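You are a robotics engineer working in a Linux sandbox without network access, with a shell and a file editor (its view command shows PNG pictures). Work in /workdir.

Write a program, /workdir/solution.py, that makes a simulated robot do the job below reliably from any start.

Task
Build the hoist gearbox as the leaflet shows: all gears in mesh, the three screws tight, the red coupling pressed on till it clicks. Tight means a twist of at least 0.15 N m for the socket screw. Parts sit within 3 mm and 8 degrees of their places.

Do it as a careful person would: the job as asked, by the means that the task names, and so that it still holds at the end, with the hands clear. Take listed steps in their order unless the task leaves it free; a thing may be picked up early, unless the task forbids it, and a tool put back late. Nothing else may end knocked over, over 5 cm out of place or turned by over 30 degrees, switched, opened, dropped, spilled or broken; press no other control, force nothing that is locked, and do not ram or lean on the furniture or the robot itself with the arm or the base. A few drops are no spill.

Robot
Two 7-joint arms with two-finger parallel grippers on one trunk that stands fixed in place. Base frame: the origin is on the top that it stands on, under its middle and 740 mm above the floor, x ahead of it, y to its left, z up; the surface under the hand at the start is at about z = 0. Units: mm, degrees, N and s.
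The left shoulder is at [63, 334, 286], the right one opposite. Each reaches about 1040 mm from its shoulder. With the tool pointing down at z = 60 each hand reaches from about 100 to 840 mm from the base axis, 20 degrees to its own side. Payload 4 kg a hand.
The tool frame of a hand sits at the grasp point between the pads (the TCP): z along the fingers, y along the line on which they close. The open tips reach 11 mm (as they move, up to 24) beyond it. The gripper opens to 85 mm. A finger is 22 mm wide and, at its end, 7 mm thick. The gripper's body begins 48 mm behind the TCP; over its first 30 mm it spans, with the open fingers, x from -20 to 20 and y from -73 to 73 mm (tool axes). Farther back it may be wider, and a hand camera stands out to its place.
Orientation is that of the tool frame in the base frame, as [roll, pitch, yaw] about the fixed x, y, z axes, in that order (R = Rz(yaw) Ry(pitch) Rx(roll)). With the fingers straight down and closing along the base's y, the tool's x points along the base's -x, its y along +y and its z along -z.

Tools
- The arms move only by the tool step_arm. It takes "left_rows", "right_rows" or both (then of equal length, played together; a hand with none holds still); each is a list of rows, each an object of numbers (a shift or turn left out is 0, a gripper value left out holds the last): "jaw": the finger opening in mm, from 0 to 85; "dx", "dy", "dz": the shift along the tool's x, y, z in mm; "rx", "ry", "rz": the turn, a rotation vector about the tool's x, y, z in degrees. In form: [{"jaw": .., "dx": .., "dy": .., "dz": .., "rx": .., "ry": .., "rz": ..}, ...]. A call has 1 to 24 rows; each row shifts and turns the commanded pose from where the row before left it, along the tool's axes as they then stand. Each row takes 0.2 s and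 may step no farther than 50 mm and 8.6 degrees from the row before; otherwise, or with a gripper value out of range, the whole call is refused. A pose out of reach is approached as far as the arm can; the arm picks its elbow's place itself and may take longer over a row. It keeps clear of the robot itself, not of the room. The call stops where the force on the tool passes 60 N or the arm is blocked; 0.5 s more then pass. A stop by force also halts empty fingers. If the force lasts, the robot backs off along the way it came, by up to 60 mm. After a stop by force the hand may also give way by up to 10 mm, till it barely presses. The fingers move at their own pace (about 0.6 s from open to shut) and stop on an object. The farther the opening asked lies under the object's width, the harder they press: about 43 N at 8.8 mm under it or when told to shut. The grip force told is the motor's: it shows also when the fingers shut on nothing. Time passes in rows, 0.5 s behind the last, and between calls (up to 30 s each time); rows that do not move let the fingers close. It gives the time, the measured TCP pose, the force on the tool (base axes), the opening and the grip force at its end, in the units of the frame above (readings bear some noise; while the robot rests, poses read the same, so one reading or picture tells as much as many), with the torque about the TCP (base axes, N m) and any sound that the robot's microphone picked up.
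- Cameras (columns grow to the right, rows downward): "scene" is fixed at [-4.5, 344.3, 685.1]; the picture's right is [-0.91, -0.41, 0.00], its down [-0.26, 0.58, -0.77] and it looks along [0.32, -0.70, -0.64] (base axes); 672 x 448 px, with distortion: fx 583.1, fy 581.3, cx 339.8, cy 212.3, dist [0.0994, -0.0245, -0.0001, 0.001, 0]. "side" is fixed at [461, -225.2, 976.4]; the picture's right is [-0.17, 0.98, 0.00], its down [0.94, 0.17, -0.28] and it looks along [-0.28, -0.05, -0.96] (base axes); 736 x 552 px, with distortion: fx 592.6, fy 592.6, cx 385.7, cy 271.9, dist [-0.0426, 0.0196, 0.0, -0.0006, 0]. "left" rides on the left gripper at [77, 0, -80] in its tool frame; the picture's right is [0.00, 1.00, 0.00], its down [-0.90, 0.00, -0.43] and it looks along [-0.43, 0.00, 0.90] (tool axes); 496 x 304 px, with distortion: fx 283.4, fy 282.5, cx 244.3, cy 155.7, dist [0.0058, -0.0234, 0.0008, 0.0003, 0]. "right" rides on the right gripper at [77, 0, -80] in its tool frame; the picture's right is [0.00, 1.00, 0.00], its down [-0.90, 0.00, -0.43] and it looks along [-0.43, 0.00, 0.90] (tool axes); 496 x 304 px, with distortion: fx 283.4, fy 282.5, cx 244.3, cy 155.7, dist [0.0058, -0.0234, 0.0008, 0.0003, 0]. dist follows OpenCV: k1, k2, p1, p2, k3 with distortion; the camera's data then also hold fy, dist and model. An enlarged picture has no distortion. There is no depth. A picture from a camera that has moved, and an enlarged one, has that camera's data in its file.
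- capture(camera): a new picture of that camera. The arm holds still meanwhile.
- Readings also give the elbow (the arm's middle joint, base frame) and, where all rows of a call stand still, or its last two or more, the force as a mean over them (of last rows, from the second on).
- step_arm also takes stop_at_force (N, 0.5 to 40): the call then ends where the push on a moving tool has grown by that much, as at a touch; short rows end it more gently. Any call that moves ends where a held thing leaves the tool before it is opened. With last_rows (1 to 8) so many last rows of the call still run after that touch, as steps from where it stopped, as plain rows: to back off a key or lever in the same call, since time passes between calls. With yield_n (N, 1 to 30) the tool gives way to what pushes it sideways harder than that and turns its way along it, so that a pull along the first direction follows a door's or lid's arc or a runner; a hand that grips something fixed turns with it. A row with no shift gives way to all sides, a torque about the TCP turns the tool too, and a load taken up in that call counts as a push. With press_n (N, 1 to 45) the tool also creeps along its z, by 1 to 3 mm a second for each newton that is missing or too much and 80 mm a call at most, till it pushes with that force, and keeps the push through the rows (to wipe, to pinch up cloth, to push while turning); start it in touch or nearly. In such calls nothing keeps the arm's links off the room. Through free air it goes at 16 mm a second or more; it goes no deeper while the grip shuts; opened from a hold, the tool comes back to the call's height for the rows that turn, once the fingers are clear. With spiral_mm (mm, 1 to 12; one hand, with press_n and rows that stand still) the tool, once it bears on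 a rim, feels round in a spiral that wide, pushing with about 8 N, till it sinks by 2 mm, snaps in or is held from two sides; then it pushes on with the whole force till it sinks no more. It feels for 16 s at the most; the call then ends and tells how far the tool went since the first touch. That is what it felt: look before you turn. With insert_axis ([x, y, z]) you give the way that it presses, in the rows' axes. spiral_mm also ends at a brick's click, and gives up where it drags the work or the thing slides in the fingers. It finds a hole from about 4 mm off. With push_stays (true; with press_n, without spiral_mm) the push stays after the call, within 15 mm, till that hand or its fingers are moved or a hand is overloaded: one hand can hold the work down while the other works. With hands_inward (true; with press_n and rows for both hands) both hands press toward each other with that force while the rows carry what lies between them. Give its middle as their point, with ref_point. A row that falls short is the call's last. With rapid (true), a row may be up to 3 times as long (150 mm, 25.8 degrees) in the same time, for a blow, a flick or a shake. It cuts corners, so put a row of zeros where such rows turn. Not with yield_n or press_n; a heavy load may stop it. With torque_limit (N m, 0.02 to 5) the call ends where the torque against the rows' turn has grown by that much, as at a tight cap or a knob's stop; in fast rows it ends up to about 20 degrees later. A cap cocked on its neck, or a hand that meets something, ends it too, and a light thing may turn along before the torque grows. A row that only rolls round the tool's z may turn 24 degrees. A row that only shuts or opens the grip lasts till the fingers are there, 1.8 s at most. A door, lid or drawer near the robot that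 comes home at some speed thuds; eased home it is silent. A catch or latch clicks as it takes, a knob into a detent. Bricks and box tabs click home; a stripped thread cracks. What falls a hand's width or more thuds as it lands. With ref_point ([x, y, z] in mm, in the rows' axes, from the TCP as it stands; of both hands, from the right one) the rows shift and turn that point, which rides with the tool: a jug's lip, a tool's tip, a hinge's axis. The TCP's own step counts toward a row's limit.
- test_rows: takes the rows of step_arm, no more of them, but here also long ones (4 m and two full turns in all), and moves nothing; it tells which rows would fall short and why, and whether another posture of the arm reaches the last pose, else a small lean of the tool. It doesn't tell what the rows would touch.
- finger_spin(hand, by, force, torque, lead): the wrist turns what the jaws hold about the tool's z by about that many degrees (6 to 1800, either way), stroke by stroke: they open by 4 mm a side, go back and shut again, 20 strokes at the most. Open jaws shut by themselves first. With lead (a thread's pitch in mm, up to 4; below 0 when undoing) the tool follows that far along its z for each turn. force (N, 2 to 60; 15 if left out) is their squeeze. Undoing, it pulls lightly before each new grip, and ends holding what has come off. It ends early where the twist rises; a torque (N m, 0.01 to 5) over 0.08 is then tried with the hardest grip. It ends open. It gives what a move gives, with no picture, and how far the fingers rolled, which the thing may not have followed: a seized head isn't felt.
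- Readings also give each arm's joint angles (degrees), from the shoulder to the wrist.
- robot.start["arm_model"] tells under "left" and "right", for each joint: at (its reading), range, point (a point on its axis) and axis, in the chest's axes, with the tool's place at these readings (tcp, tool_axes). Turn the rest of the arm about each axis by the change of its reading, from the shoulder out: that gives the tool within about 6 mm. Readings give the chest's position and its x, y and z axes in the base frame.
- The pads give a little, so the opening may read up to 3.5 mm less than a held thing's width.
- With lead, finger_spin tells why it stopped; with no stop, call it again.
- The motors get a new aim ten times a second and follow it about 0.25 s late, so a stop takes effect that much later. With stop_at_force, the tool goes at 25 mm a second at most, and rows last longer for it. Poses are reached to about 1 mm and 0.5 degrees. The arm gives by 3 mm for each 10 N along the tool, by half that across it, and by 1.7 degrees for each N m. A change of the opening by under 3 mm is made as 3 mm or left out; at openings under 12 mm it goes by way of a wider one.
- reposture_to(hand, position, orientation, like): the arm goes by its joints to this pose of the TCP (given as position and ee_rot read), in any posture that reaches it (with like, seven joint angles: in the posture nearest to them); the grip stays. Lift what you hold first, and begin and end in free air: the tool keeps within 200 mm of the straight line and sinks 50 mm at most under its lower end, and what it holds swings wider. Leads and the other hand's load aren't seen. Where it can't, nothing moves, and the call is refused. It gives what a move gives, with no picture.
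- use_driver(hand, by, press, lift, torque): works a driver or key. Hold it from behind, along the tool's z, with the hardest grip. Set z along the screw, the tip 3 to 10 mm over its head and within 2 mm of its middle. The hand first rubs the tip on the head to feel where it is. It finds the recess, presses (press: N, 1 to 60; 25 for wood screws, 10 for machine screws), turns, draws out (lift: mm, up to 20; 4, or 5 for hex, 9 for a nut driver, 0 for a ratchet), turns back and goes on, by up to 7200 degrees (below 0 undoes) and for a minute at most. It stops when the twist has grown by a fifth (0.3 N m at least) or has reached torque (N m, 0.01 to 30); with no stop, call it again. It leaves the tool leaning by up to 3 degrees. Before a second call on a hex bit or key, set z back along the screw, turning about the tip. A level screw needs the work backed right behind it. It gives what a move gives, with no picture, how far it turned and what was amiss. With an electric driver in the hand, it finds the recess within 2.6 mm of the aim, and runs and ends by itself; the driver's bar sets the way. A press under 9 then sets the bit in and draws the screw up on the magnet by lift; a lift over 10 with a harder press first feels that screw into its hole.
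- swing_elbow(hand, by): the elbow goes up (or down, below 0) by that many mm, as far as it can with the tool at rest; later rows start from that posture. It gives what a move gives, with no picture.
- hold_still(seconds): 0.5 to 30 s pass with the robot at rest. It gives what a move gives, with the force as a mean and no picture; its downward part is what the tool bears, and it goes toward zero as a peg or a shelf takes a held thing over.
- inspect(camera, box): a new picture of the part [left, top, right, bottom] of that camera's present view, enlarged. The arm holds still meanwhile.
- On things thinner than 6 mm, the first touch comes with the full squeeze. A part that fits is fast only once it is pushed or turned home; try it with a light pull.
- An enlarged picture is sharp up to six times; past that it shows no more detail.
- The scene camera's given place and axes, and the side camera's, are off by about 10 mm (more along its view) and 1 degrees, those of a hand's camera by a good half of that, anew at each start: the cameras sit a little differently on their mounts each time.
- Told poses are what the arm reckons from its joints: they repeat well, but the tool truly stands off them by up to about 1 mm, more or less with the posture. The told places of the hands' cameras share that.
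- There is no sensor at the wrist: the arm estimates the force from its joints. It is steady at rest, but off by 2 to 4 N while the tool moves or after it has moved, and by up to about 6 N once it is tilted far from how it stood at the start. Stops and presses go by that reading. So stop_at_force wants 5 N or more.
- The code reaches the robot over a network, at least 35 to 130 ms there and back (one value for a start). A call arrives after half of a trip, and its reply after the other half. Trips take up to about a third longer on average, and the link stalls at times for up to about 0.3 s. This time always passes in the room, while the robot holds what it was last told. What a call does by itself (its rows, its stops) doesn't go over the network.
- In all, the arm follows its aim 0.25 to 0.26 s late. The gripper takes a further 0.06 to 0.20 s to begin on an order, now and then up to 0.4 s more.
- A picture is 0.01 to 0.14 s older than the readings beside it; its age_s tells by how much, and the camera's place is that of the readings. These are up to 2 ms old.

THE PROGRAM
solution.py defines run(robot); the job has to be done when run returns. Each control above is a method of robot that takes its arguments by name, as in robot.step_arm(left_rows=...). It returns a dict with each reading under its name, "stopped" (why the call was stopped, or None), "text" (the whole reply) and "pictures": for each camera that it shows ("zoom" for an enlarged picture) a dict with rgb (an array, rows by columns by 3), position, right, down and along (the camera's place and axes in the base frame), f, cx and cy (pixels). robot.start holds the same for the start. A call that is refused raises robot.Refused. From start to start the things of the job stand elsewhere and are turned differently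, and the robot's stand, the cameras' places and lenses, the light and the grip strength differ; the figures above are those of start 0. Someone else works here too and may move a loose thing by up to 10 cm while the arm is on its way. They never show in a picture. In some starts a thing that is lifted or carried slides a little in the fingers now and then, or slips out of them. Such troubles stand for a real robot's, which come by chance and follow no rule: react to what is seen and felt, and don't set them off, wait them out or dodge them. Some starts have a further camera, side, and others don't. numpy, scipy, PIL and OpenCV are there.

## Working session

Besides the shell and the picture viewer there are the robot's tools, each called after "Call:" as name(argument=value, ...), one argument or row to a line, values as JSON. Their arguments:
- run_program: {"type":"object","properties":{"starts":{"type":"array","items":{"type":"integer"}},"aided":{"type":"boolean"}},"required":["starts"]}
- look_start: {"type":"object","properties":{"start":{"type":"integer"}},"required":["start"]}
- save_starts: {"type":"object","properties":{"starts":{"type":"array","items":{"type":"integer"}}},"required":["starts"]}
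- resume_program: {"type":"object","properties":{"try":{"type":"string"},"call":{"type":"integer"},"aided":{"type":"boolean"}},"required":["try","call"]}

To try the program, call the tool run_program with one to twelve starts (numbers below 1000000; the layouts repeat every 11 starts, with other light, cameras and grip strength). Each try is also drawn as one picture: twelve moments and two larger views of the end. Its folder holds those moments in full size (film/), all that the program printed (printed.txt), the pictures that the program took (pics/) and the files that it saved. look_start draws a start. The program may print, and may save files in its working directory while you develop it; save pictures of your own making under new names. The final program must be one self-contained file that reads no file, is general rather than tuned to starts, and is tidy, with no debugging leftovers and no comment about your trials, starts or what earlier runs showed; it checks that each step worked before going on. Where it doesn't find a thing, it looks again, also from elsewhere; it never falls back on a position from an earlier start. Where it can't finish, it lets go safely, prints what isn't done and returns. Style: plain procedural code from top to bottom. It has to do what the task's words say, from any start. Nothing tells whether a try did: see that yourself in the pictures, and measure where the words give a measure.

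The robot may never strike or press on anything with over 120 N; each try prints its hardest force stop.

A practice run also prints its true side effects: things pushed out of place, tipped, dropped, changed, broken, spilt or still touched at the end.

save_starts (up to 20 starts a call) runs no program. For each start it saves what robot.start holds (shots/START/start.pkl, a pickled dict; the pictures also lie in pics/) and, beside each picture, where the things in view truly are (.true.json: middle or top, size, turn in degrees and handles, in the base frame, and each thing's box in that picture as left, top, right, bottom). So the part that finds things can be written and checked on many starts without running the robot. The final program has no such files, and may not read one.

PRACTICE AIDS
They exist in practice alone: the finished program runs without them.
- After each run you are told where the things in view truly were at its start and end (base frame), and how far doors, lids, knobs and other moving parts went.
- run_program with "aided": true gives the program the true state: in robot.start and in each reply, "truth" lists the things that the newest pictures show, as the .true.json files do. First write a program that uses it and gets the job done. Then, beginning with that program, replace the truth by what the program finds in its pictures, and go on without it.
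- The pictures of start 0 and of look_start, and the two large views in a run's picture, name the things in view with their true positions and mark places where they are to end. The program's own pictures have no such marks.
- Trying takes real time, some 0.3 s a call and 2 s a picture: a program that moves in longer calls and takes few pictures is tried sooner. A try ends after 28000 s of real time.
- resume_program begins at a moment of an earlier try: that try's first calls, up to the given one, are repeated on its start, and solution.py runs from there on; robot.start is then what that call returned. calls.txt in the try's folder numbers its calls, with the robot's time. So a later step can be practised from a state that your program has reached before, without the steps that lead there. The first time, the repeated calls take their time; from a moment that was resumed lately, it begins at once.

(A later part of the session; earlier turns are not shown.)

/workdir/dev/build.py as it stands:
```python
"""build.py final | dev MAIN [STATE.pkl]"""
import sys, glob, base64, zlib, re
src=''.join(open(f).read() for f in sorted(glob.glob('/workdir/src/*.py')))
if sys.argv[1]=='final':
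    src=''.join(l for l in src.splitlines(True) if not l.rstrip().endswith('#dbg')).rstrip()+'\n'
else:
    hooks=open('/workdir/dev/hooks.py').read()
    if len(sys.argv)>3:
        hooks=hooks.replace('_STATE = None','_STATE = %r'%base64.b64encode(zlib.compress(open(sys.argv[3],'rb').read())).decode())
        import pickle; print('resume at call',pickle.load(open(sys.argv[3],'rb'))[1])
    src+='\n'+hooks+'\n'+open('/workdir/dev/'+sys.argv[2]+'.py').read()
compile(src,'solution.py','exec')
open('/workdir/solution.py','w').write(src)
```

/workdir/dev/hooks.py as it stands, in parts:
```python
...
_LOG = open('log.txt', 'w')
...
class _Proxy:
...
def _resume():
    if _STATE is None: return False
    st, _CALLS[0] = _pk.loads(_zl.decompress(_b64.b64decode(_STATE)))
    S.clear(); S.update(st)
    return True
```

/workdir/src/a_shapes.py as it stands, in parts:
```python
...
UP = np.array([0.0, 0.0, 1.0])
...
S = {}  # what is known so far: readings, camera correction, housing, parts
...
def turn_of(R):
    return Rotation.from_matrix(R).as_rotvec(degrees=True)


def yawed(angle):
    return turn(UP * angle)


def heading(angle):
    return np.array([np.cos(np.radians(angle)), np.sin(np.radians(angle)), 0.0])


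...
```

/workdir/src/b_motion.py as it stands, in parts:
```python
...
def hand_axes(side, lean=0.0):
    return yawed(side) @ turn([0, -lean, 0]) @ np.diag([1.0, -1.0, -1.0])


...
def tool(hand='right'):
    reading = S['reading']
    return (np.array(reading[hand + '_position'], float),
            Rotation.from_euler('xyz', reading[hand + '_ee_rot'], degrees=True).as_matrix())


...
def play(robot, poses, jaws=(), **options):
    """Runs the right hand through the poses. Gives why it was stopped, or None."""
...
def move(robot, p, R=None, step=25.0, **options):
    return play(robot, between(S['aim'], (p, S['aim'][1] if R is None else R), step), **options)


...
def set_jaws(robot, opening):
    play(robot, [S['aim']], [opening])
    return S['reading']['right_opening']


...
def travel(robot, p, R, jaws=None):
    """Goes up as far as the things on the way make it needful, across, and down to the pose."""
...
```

View /workdir/v/m.png

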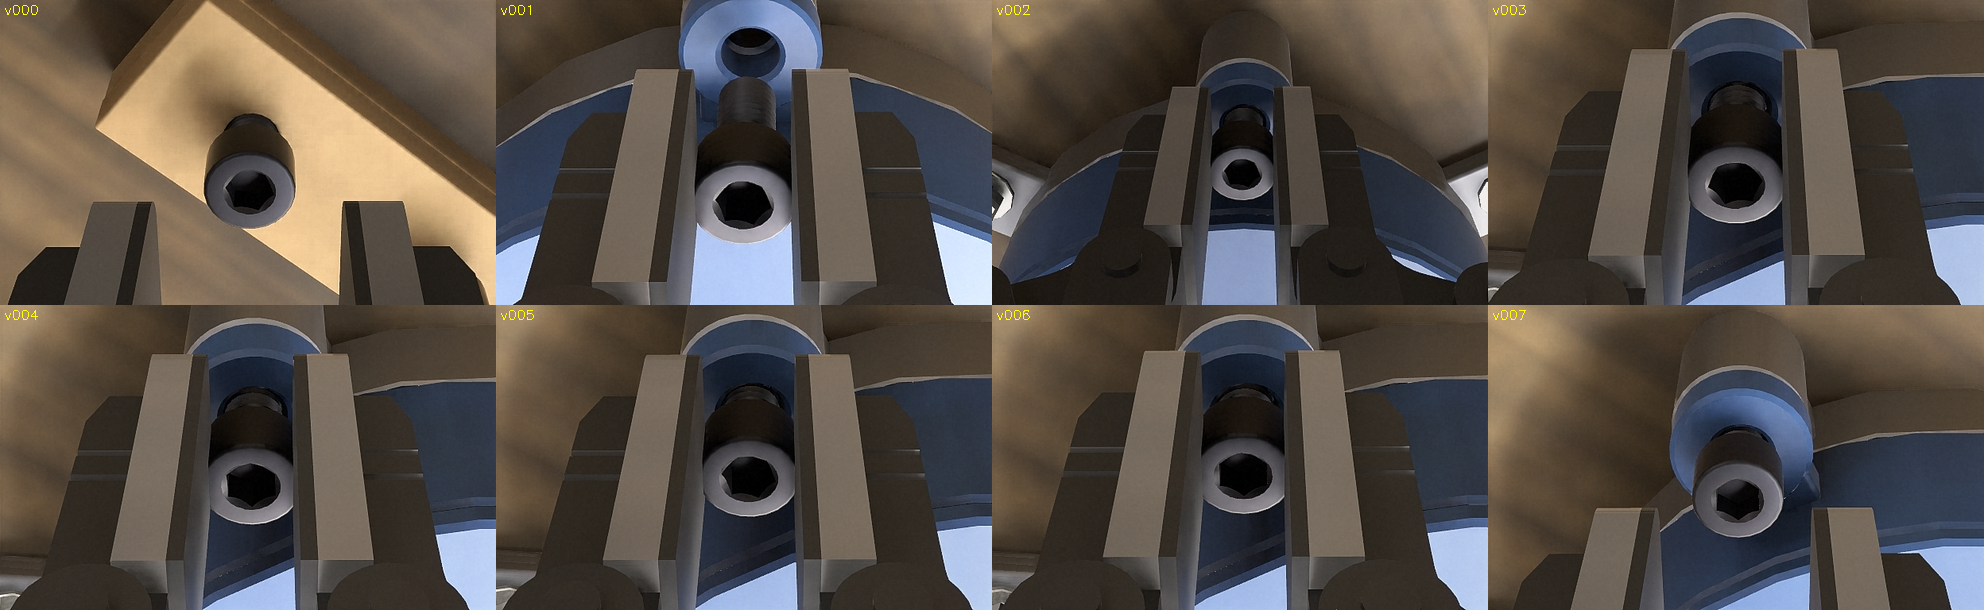

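```bash
cd /workdir && grep -E "^   #(33[4-9]|34[0-3]|35[2-5]) " runs/016_start0/full.txt | cut -c1-150; cat > dev/t_round.py <<'E'
def run(robot):
    robot = _Proxy(robot); _resume()
    p, R = np.array([330, -150, 160.]), hand_axes(36)
    travel(robot, p, R, 30)
    def rep(tag):
        print(tag, tool()[0] - S['aim'][0], turn_of(tool()[1] @ S['aim'][1].T), file=_LOG, flush=True)
    rep('start')
    for _ in range(4):
        move(robot, S['aim'][0] - 0.96 * UP, step=0.0401); rep('tiny dz')
    for _ in range(3):
        play(robot, [(S['aim'][0], yawed(0.04 * i) @ S['aim'][1]) for i in range(1, 25)]); rep('tiny rz')
    for _ in range(3):
        p, R = S['aim']
        play(robot, [(p + 6.5 * (heading(36 + a) - heading(36)), yawed(a) @ R) for a in (8, 16, 24, 32, 40, 48, 48, 40, 32, 24, 16, 8, 0)]); rep('arc')
    for j in (17, 0, 17, 0):
        set_jaws(robot, j); rep(j)
    for _ in range(3):
        p, R = S['aim']
        play(robot, [(p, R)] + [(p - 0.2 * i * UP, R) for i in range(1, 6)] + [(p - UP, R)] * 2, [17] + [None] * 6 + [0]); rep('jaw+dz')
    for _ in range(2):
        p, R = S['aim']; t0 = S['reading']['time_s']
        play(robot, [(p + 6.5 * (heading(36 + a) - heading(36)), yawed(a) @ R) for a in (24, 48, 48, 24, 0)], rapid=True); rep(S['reading']['time_s'] - t0)
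    _LOG.close()
E
python3 dev/build.py dev t_round runs/015_start0/state_cover1.pkl
```

```text
   #334 [299.3, -12.6, 65.1] [179.9, 0.1, 60.2] F[-0.9, 0.3, 0.2] T[-0.03, -0.11, 0.03] o12.7 g42.4 j[56, 33, 4, 115, -4, 33, 11] {'stop_at_force': 8}
   #336 [301.5, -14.6, 64.6] [179.9, 0.2, 34.8] F[0.2, 1.0, 1.7] T[-0.14, 0.14, 0.04] o12.7 g42.5 j[60, 33, 11, 115, -10, 33, -8]  
   #337 [301.5, -14.5, 63.8] [-179.8, 0.1, 35.0] F[-0.1, 0.9, 0.0] T[-0.26, -0.22, -0.01] o13.2 g43.4 j[60, 33, 11, 115, -11, 33, -7]  
   #338 [301.5, -14.4, 64.1] [-179.9, 0.1, 35.1] F[-0.3, 1.7, -0.1] T[-0.25, -0.05, -0.22] o12.7 g42.5 j[59, 33, 9, 115, -10, 33, -8]  
   #340 [301.6, -14.5, 64.0] [-179.6, 0.2, 35.2] F[0.3, 1.7, 1.8] T[0.0, -0.1, -0.09] o12.7 g42.5 j[59, 33, 9, 115, -10, 33, -7]  
   #341 [301.8, -14.2, 65.2] [180.0, 0.0, 35.0] F[0.5, 1.7, 2.2] T[0.02, -0.37, -0.09] o11.6 g42.1 j[60, 33, 10, 115, -10, 33, -8]  
   #342 [301.8, -14.3, 64.9] [-179.8, 0.0, 34.9] F[0.7, 2.2, 3.1] T[-0.19, -0.14, 0.0] o11.6 g42.6 j[59, 33, 10, 115, -10, 33, -8]  
   #343 [301.9, -14.4, 64.4] [-179.8, 0.0, 34.8] F[0.0, 3.4, 0.1] T[-0.07, -0.18, -0.14] o11.6 g42.7 j[59, 33, 10, 115, -10, 33, -8]  
   #352 [302.0, -14.6, 63.9] [-179.8, 0.1, 34.9] F[-2.1, 2.2, 0.7] T[-0.01, -0.21, -0.12] o11.6 g42.5 j[59, 33, 10, 115, -10, 33, -8]  
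   #353 [301.9, -14.6, 63.8] [-179.9, 0.1, 35.2] F[-1.6, 3.4, -0.9] T[-0.23, -0.33, 0.1] o11.6 g43.3 j[59, 33, 10, 115, -10, 33, -8]  
   #355 [301.7, -14.9, 63.9] [-179.9, 0.1, 35.2] F[-1.7, 1.6, -0.6] T[-0.27, -0.32, 0.08] o17.6 g0.0 j[59, 33, 10, 115, -10, 33, -8]  
resume at call 322
```

Call:
resume_program(
  try="runs/015_start0",
  call=322,
)

```text
start 0: the program ran to its end; ended at 615 s after 20 calls; force stops 0; side effects: none; picture: runs/017_start0/film.png
truly, at the start (base frame, mm): bronze bush middle [171.0, -205.0, 8.0], turned -59.0 degrees; bronze bush middle [225.0, -207.0, 8.0], turned -126.0 degrees; bronze bush middle [214.0, -304.0, 8.0], turned -116.0 degrees; bronze bush middle [222.0, -260.0, 8.0], turned -102.0 degrees; planet gear middle [136.0, -145.0, 8.0], turned -75.0 degrees; planet gear middle [135.0, -263.0, 8.0], turned -94.0 degrees; planet gear middle [179.0, -367.0, 8.0], turned -65.0 degrees; sun gear shaft middle [210.0, -486.0, 38.0], turned -81.0 degrees; ring gear middle [371.0, -463.0, 9.0], turned -82.0 degrees; gearbox cover middle [384.0, -280.0, 27.0], turned -30.0 degrees; socket screw middle [395.0, -35.0, 22.0], turned -90.0 degrees; socket screw middle [395.0, -75.0, 22.0], turned -90.0 degrees; socket screw middle [395.0, -115.0, 22.0], turned -90.0 degrees; drive coupling middle [266.0, -501.0, 15.0], turned -87.0 degrees; leaflet middle [584.0, -215.0, 133.0], turned -90.0 degrees; hex key middle [455.0, -75.0, 13.0], turned -90.0 degrees
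truly, at the end (base frame, mm): sun gear shaft middle [255.0, -90.0, 54.0], turned 6.0 degrees; gearbox cover middle [244.0, -90.0, 43.0], turned -90.0 degrees; socket screw middle [395.0, -35.0, 22.0], turned -90.0 degrees; socket screw middle [395.0, -75.0, 22.0], turned -90.0 degrees; socket screw middle [395.0, -115.0, 22.0], turned -90.0 degrees; drive coupling middle [266.0, -501.0, 15.0], turned -87.0 degrees; hex key middle [455.0, -75.0, 13.0], turned -90.0 degrees; leaflet middle [584.0, -215.0, 133.0], turned -90.0 degrees; thrust washer middle [420.0, 145.0, 12.0], turned -90.0 degrees; brake disc middle [390.0, 530.0, 10.0], turned -70.0 degrees; wheel hub middle [400.0, 345.0, 34.0], turned -90.0 degrees; grease seal middle [420.0, 215.0, 15.0], turned -90.0 degrees; wheel nut middle [260.0, 315.0, 12.0], turned -90.0 degrees; ball bearing middle [180.0, 395.0, 8.0], turned -90.0 degrees; leaflet middle [584.0, 305.0, 133.0], turned -90.0 degrees
```

```bash
cd /workdir && cat $(ls -d runs/* | tail -1)/log.txt
```

```text
start [0.9 0.  1.6] [-0.2  0.1 -0.1]
tiny dz [0.6  0.1  2.36] [-0.2  0.1 -0.2]
tiny dz [0.6  0.1  3.32] [-0.2  0.1 -0.2]
tiny dz [0.6  0.   4.28] [-0.2  0.1 -0.2]
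tiny dz [0.6  0.   5.24] [-0.2  0.1 -0.2]
tiny rz [0.6  0.   5.14] [-0.2   0.1  -0.16]
tiny rz [0.6  0.   5.04] [-0.2   0.1  -0.12]
tiny rz [0.6  0.   5.04] [-0.2   0.09 -0.08]
arc [ 0.7  -0.1   5.64] [-0.14  0.02 -0.18]
arc [0.8  0.4  5.44] [-0.11  0.3  -0.48]
arc [0.7  0.4  5.64] [-0.19  0.23 -0.48]
17 [0.7  0.4  5.54] [-0.27  0.17 -0.38]
0 [0.7  0.4  5.54] [-0.27  0.17 -0.38]
17 [0.7  0.4  5.44] [-0.27  0.17 -0.38]
0 [0.7  0.4  5.44] [-0.27  0.17 -0.38]
jaw+dz [0.8  0.8  5.04] [-0.27  0.17 -0.38]
jaw+dz [0.8  0.8  4.94] [-0.27  0.17 -0.38]
jaw+dz [0.9  0.7  4.94] [-0.27  0.17 -0.38]
2.0 [0.6  0.8  5.54] [-0.34  0.11 -0.58]
2.0 [0.7  1.3  5.54] [ 0.02  0.14 -0.38]
```

```bash
cd /workdir && ls && wc -l src/*.py dev/*.py && cat src/a_shapes.py src/b_motion.py
```

```text
dev
pics
runs
shots
solution.py
src
start0
v
  168 src/a_shapes.py
  200 src/b_motion.py
  224 src/c_vision.py
  118 src/d_survey.py
  221 src/e_handle.py
   70 src/f_steps.py
   30 dev/ba.py
   39 dev/ba2.py
   13 dev/build.py
   41 dev/hooks.py
   75 dev/lib0.py
   15 dev/mont.py
   42 dev/off.py
   26 dev/parts.py
   45 dev/parts2.py
   36 dev/parts3.py
   11 dev/pk.py
   21 dev/prof.py
   16 dev/t_play.py
   23 dev/t_round.py
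   31 dev/t_screw.py
   16 dev/t_steps.py
    8 dev/t_survey.py
   63 dev/vis0.py
   12 dev/x1.py
   34 dev/x2.py
   24 dev/x3.py
   14 dev/x4.py
   21 dev/x5.py
 1657 total
"""Builds the hoist gearbox with the right arm and its hand camera. Units: mm, degrees, N."""
import itertools

import cv2
import numpy as np
from scipy.optimize import least_squares
from scipy.spatial import Delaunay
from scipy.spatial.transform import Rotation

UP = np.array([0.0, 0.0, 1.0])
LEVEL = np.eye(3)
S = {}  # what is known so far: readings, camera correction, housing, parts


class Failed(Exception):
    """A step that cannot be done."""


class Retry(Exception):
    """A try that went wrong and may be made again."""


# ---------------------------------------------------------------- geometry

def turn(vector):
    return Rotation.from_rotvec(vector, degrees=True).as_matrix()


def turn_of(R):
    return Rotation.from_matrix(R).as_rotvec(degrees=True)


def yawed(angle):
    return turn(UP * angle)


def heading(angle):
    return np.array([np.cos(np.radians(angle)), np.sin(np.radians(angle)), 0.0])


def bearing(v):
    return np.degrees(np.arctan2(v[1], v[0]))


def wrap(angle, period=360.0):
    return (angle + period / 2) % period - period / 2


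def flat(v):
    return np.hypot(v[..., 0], v[..., 1])


def joined(outer, inner):
    """A pose given in the frame of another pose, in that one's frame."""
    return outer[0] + outer[1] @ inner[0], outer[1] @ inner[1]


def inverse(pose):
    return -pose[0] @ pose[1], pose[1].T


def tilt(R):
    return np.degrees(np.arccos(np.clip(R[2, 2], -1, 1)))


# ---------------------------------------------------------------- shapes of the parts
# An outline is an array of rows [point, tangent] in a part's frame, whose origin is the middle of its foot.

def circle(radius, z, middle=(0, 0, 0)):
    a = np.linspace(0, 2 * np.pi, int(16 + 2 * radius), endpoint=False)
    return np.stack([middle[0] + radius * np.cos(a), middle[1] + radius * np.sin(a), z + 0 * a,
                     -np.sin(a), np.cos(a), 0 * a], 1)


def line(a, b, count):
    a, b = np.array(a, float), np.array(b, float)
    points = a + (b - a) * (np.arange(count)[:, None] + 0.5) / count
    return np.hstack([points, np.tile((b - a) / np.linalg.norm(b - a), (count, 1))])


def moved(outline, p, R):
    return np.hstack([outline[:, :3] @ R.T + p, outline[:, 3:] @ R.T])


def repeated(outline, count, start=0.0):
    return np.vstack([moved(outline, 0, yawed(start + 360 * i / count)) for i in range(count)])


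def chain(corners, z, count):
    return np.vstack([line((*a, z), (*b, z), count) for a, b in zip(corners, corners[1:])])


def teeth(count, z, flank):
    """A gear's top outline; flank lists (radius, half thickness) from a tooth's root to its tip."""
    corners = [(r, -w) for r, w in flank] + flank[::-1]
    corners.append((yawed(360 / count) @ [flank[0][0], -flank[0][1], 0])[:2])
    return repeated(chain(corners, z, 1), count)


def circles(profile, middle=(0, 0, 0)):
    return np.vstack([circle(radius, z, middle) for radius, z in profile])


def posts(circle_radius, start, radius, top):
    return [(*circle_radius * heading(start + angle)[:2], 0, radius, top) for angle in (0, 120, 240)]


PIN_CIRCLE, SCREW_CIRCLE = 33.75, 82.9
FLOOR, PIN_TOP, BOSS_TOP, LUG_TOP, THREAD_PITCH = 16.0, 33.2, 24.0, 32.0, 1.25
PIN = circles([(3.8, PIN_TOP), (5.0, 32.0)])
BOSS = circles([(4.05, 23.1), (4.95, BOSS_TOP), (10.2, BOSS_TOP), (11.0, 23.1)], (SCREW_CIRCLE, 0, 0))
LUG = circles([(4.5, 15.1), (5.4, 16.0), (10.2, 16.0), (11.0, 15.2)], (SCREW_CIRCLE, 0, 0))
LIP = circles([(64.1, 21.0), (66.0, 20.8), (71.0, FLOOR)])
DOG = chain([(5.6, -4), (13.6, -4), (13.6, 4), (5.6, 4), (5.6, -4)], 28.6, 4)
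GREY = ((-0.13, -0.14, -9), (0.14, 0.14, 9))

# edges: the outline that a picture shows; rounds: cylinders (radius, from z, to z) that hide edges and show side lines.
# solids: rings (x, y, inner radius, outer radius, top) to keep clear of.
# pitch: the turn after which the part looks the same; 360 stands for a round part.
# skin: circles on its surface; tone: limits of their log red/green, green/blue and brightness.
# hint: the score in a wide view that is worth a close look; proof: the agreement needed in that.
# width: between the jaws; grip: the finger tips' height over its foot.
KINDS = {
    'housing': dict(
        edges=np.vstack([PIN, repeated(moved(PIN, [PIN_CIRCLE, 0, 0], LEVEL), 3), repeated(BOSS, 3, 60)]), rounds=[],
        solids=[(0, 0, 0, 71, FLOOR), (0, 0, 62.6, 67, 21), (0, 0, 0, 5, PIN_TOP), *posts(PIN_CIRCLE, 0, 5, PIN_TOP),
                *posts(SCREW_CIRCLE, 60, 11, BOSS_TOP), *posts(84, 0, 18, FLOOR)],
        pitch=120, radius=72, height=34, skin=[(50, FLOOR)], tone=GREY, hint=0.3, proof=0.5),
    'cover': dict(
        edges=np.vstack([circles([(7.5, 53.3), (8.4, 54.2), (18.2, 54.2), (19.1, 53.3), (70.3, 32)]), repeated(LUG, 3)]),
        rounds=[(19.1, 32.0, 53.3), (70.8, 0.0, 31.2)],
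        solids=[(0, 0, 0, 71, 32), (0, 0, 0, 19.1, 54.2), *posts(SCREW_CIRCLE, 0, 11, 16)],
        pitch=120, radius=71, height=54.2, skin=[(45, 32)], tone=((-2, -2, -9), (0, -0.1, 9)), hint=0.42, proof=0.45,
        count=1, width=38.2, grip=35),
    'ring': dict(
        edges=np.vstack([teeth(42, 18, [(55.74, 2.75), (53.07, 1.72), (50.6, 0.84)]), circle(62.25, 18)]), rounds=[],
        solids=[(0, 0, 50.6, 62.3, 18)],
        pitch=360 / 42, radius=62.3, height=18, skin=[(59, 18)], tone=GREY, hint=0.33, proof=0.5,
        count=1, width=12.4, grip=6.5),
    'planet': dict(
        edges=np.vstack([teeth(15, 16, [(15.75, 2.0), (18.4, 1.75), (21.1, 0.72)]), circle(8.15, 16)]), rounds=[],
        solids=[(0, 0, 0, 21.1, 16)],
        pitch=24, radius=21.1, height=16, skin=[(12, 16)], tone=GREY, hint=0.42, proof=0.5,
        count=3, width=41.9, grip=8),
    'coupling': dict(
        edges=np.vstack([circles([(14.6, 21.1), (15.0, 20.4), (15.0, 0.7)]), repeated(DOG, 3)]),
        rounds=[(15.0, 0.7, 20.4)], solids=[(0, 0, 0, 15, 29)],
        pitch=120, radius=15, height=29, skin=[(11, 21)], tone=((0.35, -9, -9), (9, 0.4, 9)), hint=0.35, proof=0.4,
        count=1, width=30, grip=5),
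    'sun': dict(
        edges=np.vstack([teeth(12, 16, [(12.04, 2.0), (14.75, 1.73), (17.3, 0.74)]),
                         circles([(5.8, 76.2), (7.0, 75.0), (10.3, 24.2), (11.5, 22.9)])]),
        rounds=[(7.0, 24.2, 75.0), (11.5, 16.0, 22.9)], solids=[(0, 0, 0, 17.3, 24), (0, 0, 0, 7, 76.2)],
        pitch=30, radius=17.3, height=76.2, skin=[(4, 76), (7, 50), (12, 16)], tone=GREY, hint=0.3, proof=0.5,
        count=1, width=14, grip=52),
    'screw': dict(
        edges=circles([(6.25, 24.0), (3.7, 24.1), (6.5, 16.2)]), rounds=[(6.5, 16.2, 23.6), (3.9, 9.0, 16.0)],
        solids=[(0, 0, 0, 6.5, 24)],
        pitch=360, radius=6.5, height=24, skin=[(5, 24), (6, 20)], tone=((-0.1, -0.1, -9), (0.4, 0.45, 0.1)),
        hint=0.6, proof=0.5, count=3, width=13, grip=17.5),
    'bush': dict(
        edges=circles([(8.0, 15.4), (7.15, 16.3), (6.1, 16.3), (5.25, 15.4), (8.0, 0.8)]), rounds=[(8.0, 0.8, 15.4)],
        solids=[(0, 0, 0, 8, 16.3)],
        pitch=360, radius=8, height=16.3, skin=[(6.6, 16.3), (8, 10), (8, 5)], tone=((0.02, 0.12, -1), (0.6, 2, 1)),
        hint=0.52, proof=0.5, count=4, width=16, grip=4.5),
}


# ---------------------------------------------------------------- the hand and the room round it
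# side: the bearing of the hand camera from the tool. lean: the tool's tilt about the jaws' closing line,
# above 0 with the camera on top. A part is a dict of its kind, position p and axes R.

WRIST_LENGTH, ELBOW_FOLD = 309.0, 250.0  # TCP to wrist; the least distance of wrist and shoulder


def hand_axes(side, lean=0.0):
    return yawed(side) @ turn([0, -lean, 0]) @ np.diag([1.0, -1.0, -1.0])


def side_of(R):
    return bearing(R[:, 1]) + 90


def tool(hand='right'):
    reading = S['reading']
    return (np.array(reading[hand + '_position'], float),
            Rotation.from_euler('xyz', reading[hand + '_ee_rot'], degrees=True).as_matrix())


def finger_tip(opening):
    """How far the finger tips reach beyond the TCP."""
    return 24.0 - 57 + np.sqrt(57 ** 2 - (opening / 2 - 5.5) ** 2)


def azimuth(p):
    return bearing(p - S['shoulder'])


def twist_of(p, R):
    """About the angle of the arm's last joint in this pose."""
    return wrap(side_of(R) - azimuth(p))


def wrist_room(p, R):
    """How much farther the wrist is from the shoulder than the folded elbow allows."""
    return np.linalg.norm(p - WRIST_LENGTH * R[:, 2] - S['shoulder']) - ELBOW_FOLD


def box_points(spans, spacing):
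    """Points along the edges of a box."""
    grid = np.stack(np.meshgrid(*(np.linspace(a, b, int(abs(b - a) / spacing) + 2) for a, b in spans)), -1).reshape(-1, 3)
    return grid[np.isclose(grid[:, :, None], spans).any(2).sum(1) >= 2]


def hand_points(narrow, wide):
    """Points on the hand, in the tool frame, that take in the fingers from the one opening to the other."""
    tip, inner, outer = finger_tip(narrow), narrow / 2, wide / 2
    finger = np.vstack([box_points([(-11, 11), (inner, outer + 7.5), (tip - 11, tip)], 5),
                        box_points([(-11, 11), (inner, outer + 13.5), (tip - 36, tip - 11)], 9),
                        box_points([(-20, 20), (0, outer + 31), (-78, tip - 36)], 14)])
    return np.vstack([finger, finger * [1, -1, 1], box_points([(-56, 40), (-40, 40), (-170, -55)], 16),
                      box_points([(40, 102), (-22, 22), (-112, -76)], 12)])


def part_points(kind):
    """Points round a part's foot, in its own frame."""
    return np.vstack([circle(outer, 0, (x, y, 0))[::3, :3] for x, y, _, outer, _ in KINDS[kind]['solids']])


def solids(without=None, doubt=0.0):
    """The known things as upright rings (x, y, inner radius, outer radius, top), the arm's own column first.
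    Loose parts are widened by the doubt, since someone may have moved them."""
    rings = [(*S['shoulder'][:2], 0, 52, 300)]
    for part in S['parts']:
        if part is not without:
            for x, y, inner, outer, top in KINDS[part['kind']]['solids']:
                middle = part['p'] + part['R'] @ [x, y, top]
                extra = 0 if part['home'] else doubt
                rings.append((*middle[:2], inner - extra, outer + extra, middle[2]))
    return np.array(rings)


def clearances(points, rings):
    """Each point's distance from the rings."""
    r = flat(points[:, None, :2] - rings[:, :2])
    sideways = np.maximum(r - rings[:, 3], np.where(rings[:, 2] > 0, rings[:, 2] - r, -np.inf))
    return np.maximum(sideways, points[:, 2:] - rings[:, 4]).min(1)


def hand_clearance(points, rings):
    """The hand's distance from the rings, and from the leaflet that leans back behind the farthest part."""
    return min(clearances(points, rings).min(), (S['far edge'] + 0.5 * points[:, 2] - points[:, 0]).min())


# ---------------------------------------------------------------- moving the arm

def rows_along(start, poses):
    rows = []
    for (p0, R0), (p1, R1) in zip([start] + poses, poses):
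        step = np.r_[R0.T @ (p1 - p0), turn_of(R0.T @ R1)]
        rows.append(dict(zip(('dx', 'dy', 'dz', 'rx', 'ry', 'rz'), map(float, step))))
    return rows


def between(start, end, step, angle=8.0):
    (p0, R0), (p1, R1) = start, end
    rotation = turn_of(R1 @ R0.T)
    count = max(1, int(np.ceil(max(np.linalg.norm(p1 - p0) / step, np.linalg.norm(rotation) / angle))))
    return [(p0 + (p1 - p0) * t, turn(rotation * t) @ R0) for t in np.arange(1, count + 1) / count]


def play(robot, poses, jaws=(), **options):
    """Runs the right hand through the poses. Gives why it was stopped, or None."""
    rows = rows_along(S['aim'], poses)
    for row, jaw in zip(rows, jaws):
        if jaw is not None:
            row['jaw'] = float(jaw)
    for first in range(0, len(rows), 24):
        reading = S['reading'] = robot.step_arm(right_rows=rows[first:first + 24], **options)
        S['aim'] = tool() if reading['stopped'] or 'press_n' in options else poses[:first + 24][-1]
        S['clicks'] += reading['text'].count('click')
        note_reply(reading, options)  #dbg
        if S['held'] and reading['right_opening'] < KINDS[S['held']['kind']]['width'] - 5:
            raise Retry('it slipped out of the fingers')
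        if reading['stopped']:
            return reading['stopped']
    return None


def move(robot, p, R=None, step=25.0, **options):
    return play(robot, between(S['aim'], (p, S['aim'][1] if R is None else R), step), **options)


def rise(robot, height, step=15.0):
    return move(robot, S['aim'][0] + height * UP, step=step)


def set_jaws(robot, opening):
    play(robot, [S['aim']], [opening])
    return S['reading']['right_opening']


def swing(start, end, step):
    """Poses that lead round the arm's base, so that neither the elbow nor the last joint meets its limit."""
    ends = np.array([np.r_[flat(p - S['shoulder']), azimuth(p), p[2], twist_of(p, R), turn_of(hand_axes(side_of(R)).T @ R)]
                     for p, R in (start, end)])
    last_joint = S['reading']['right_joint angles'][6]
    ends[0, 3] = last_joint + wrap(ends[0, 3] - last_joint)
    span = ends[1] - ends[0]
    length = np.linalg.norm([span[0], np.radians(span[1]) * ends[:, 0].max(), span[2]])
    count = max(1, int(np.ceil(max(length / step, np.linalg.norm([span[1] + span[3], *span[4:]]) / 7.5))))
    poses = [start]
    for t in np.arange(1, count) / count:
        radius, around, z, twist, *tilted = ends[0] + span * t
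        p, R = S['shoulder'] * [1, 1, 0] + radius * heading(around) + z * UP, hand_axes(around + twist) @ turn(tilted)
        while wrist_room(p, R) < 3:
            p = p + 2 * heading(around)
        poses += between(poses[-1], (p, R), 48, 8.4)
    return (poses + between(poses[-1], end, 48, 8.4))[1:]


def travel(robot, p, R, jaws=None):
    """Goes up as far as the things on the way make it needful, across, and down to the pose."""
    held, (p0, R0), opening = S['held'], S['aim'], S['reading']['right_opening']
    hand = hand_points(*sorted([opening, opening if jaws is None else jaws]))
    load = part_points(held['kind']) @ held['in hand'][1].T + held['in hand'][0] if held else hand[:1]
    rings, step = solids(held, 100)[1:], 28 if held else 45
    for height in np.arange(min(p0[2], p[2]), 330, 6):
        start, end = (np.r_[p0[:2], max(p0[2], height)], R0), (np.r_[p[:2], max(p[2], height)], R)
        clouds = (np.vstack([hand, load]) @ Rq.T + q for q, Rq in [start] + swing(start, end, 15))
        if all(cloud[:, 2].min() > 22 and (not len(rings) or clearances(cloud, rings).min() > 8) for cloud in clouds):
            break
    up = between(S['aim'], start, step / 2)
    poses = up + swing(start, end, step) + between(end, (p, R), step / 2)
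    stopped = play(robot, poses, [None] * len(up) + [jaws])
    off = np.linalg.norm(tool()[0] - p)
    if stopped or off > 8:
        S['aim'] = tool()
        raise Retry(f'the hand did not get to its place ({stopped})')
    if off > 2 and not held:
        S['aim'] = tool()
        move(robot, p, R)


def settle(robot, p, R, point, within):
    """Comes down to the pose, and anew until this point of the tool frame is measured near enough to its place."""
    R_aim, wanted, lags = R @ tool()[1].T @ S['aim'][1], p + R @ point, []
    for _ in range(5):
        lags.append(S['aim'][0] - tool()[0] + (S['aim'][1] - tool()[1]) @ point)
        p_aim = wanted + np.mean(lags[1:] or lags, 0) - R_aim @ point
        play(robot, between(S['aim'], (p_aim + 6 * UP, R_aim), 12) + [(p_aim + z * UP, R_aim) for z in (6, 3, 0)])
        if flat(wanted - tool()[0] - tool()[1] @ point) < within:
            return


def park_left_arm(robot):
    p, R = tool('left')
    shoulder = np.array(robot.start['arm_model']['left']['point'][0]) * [1, 1, 0]
    around = bearing(p - shoulder)
    poses = [(p, R)]
    for t in np.linspace(0.25, 1, 4):
        goal = shoulder + 330 * heading(around + (30 - around) * t) + 390 * UP
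        poses += between(poses[-1], (goal, yawed((30 - around) * t) @ R), 45)
    rows = rows_along(poses[0], poses[1:])
    for first in range(0, len(rows), 24):
        S['reading'] = robot.step_arm(left_rows=rows[first:first + 24])
```

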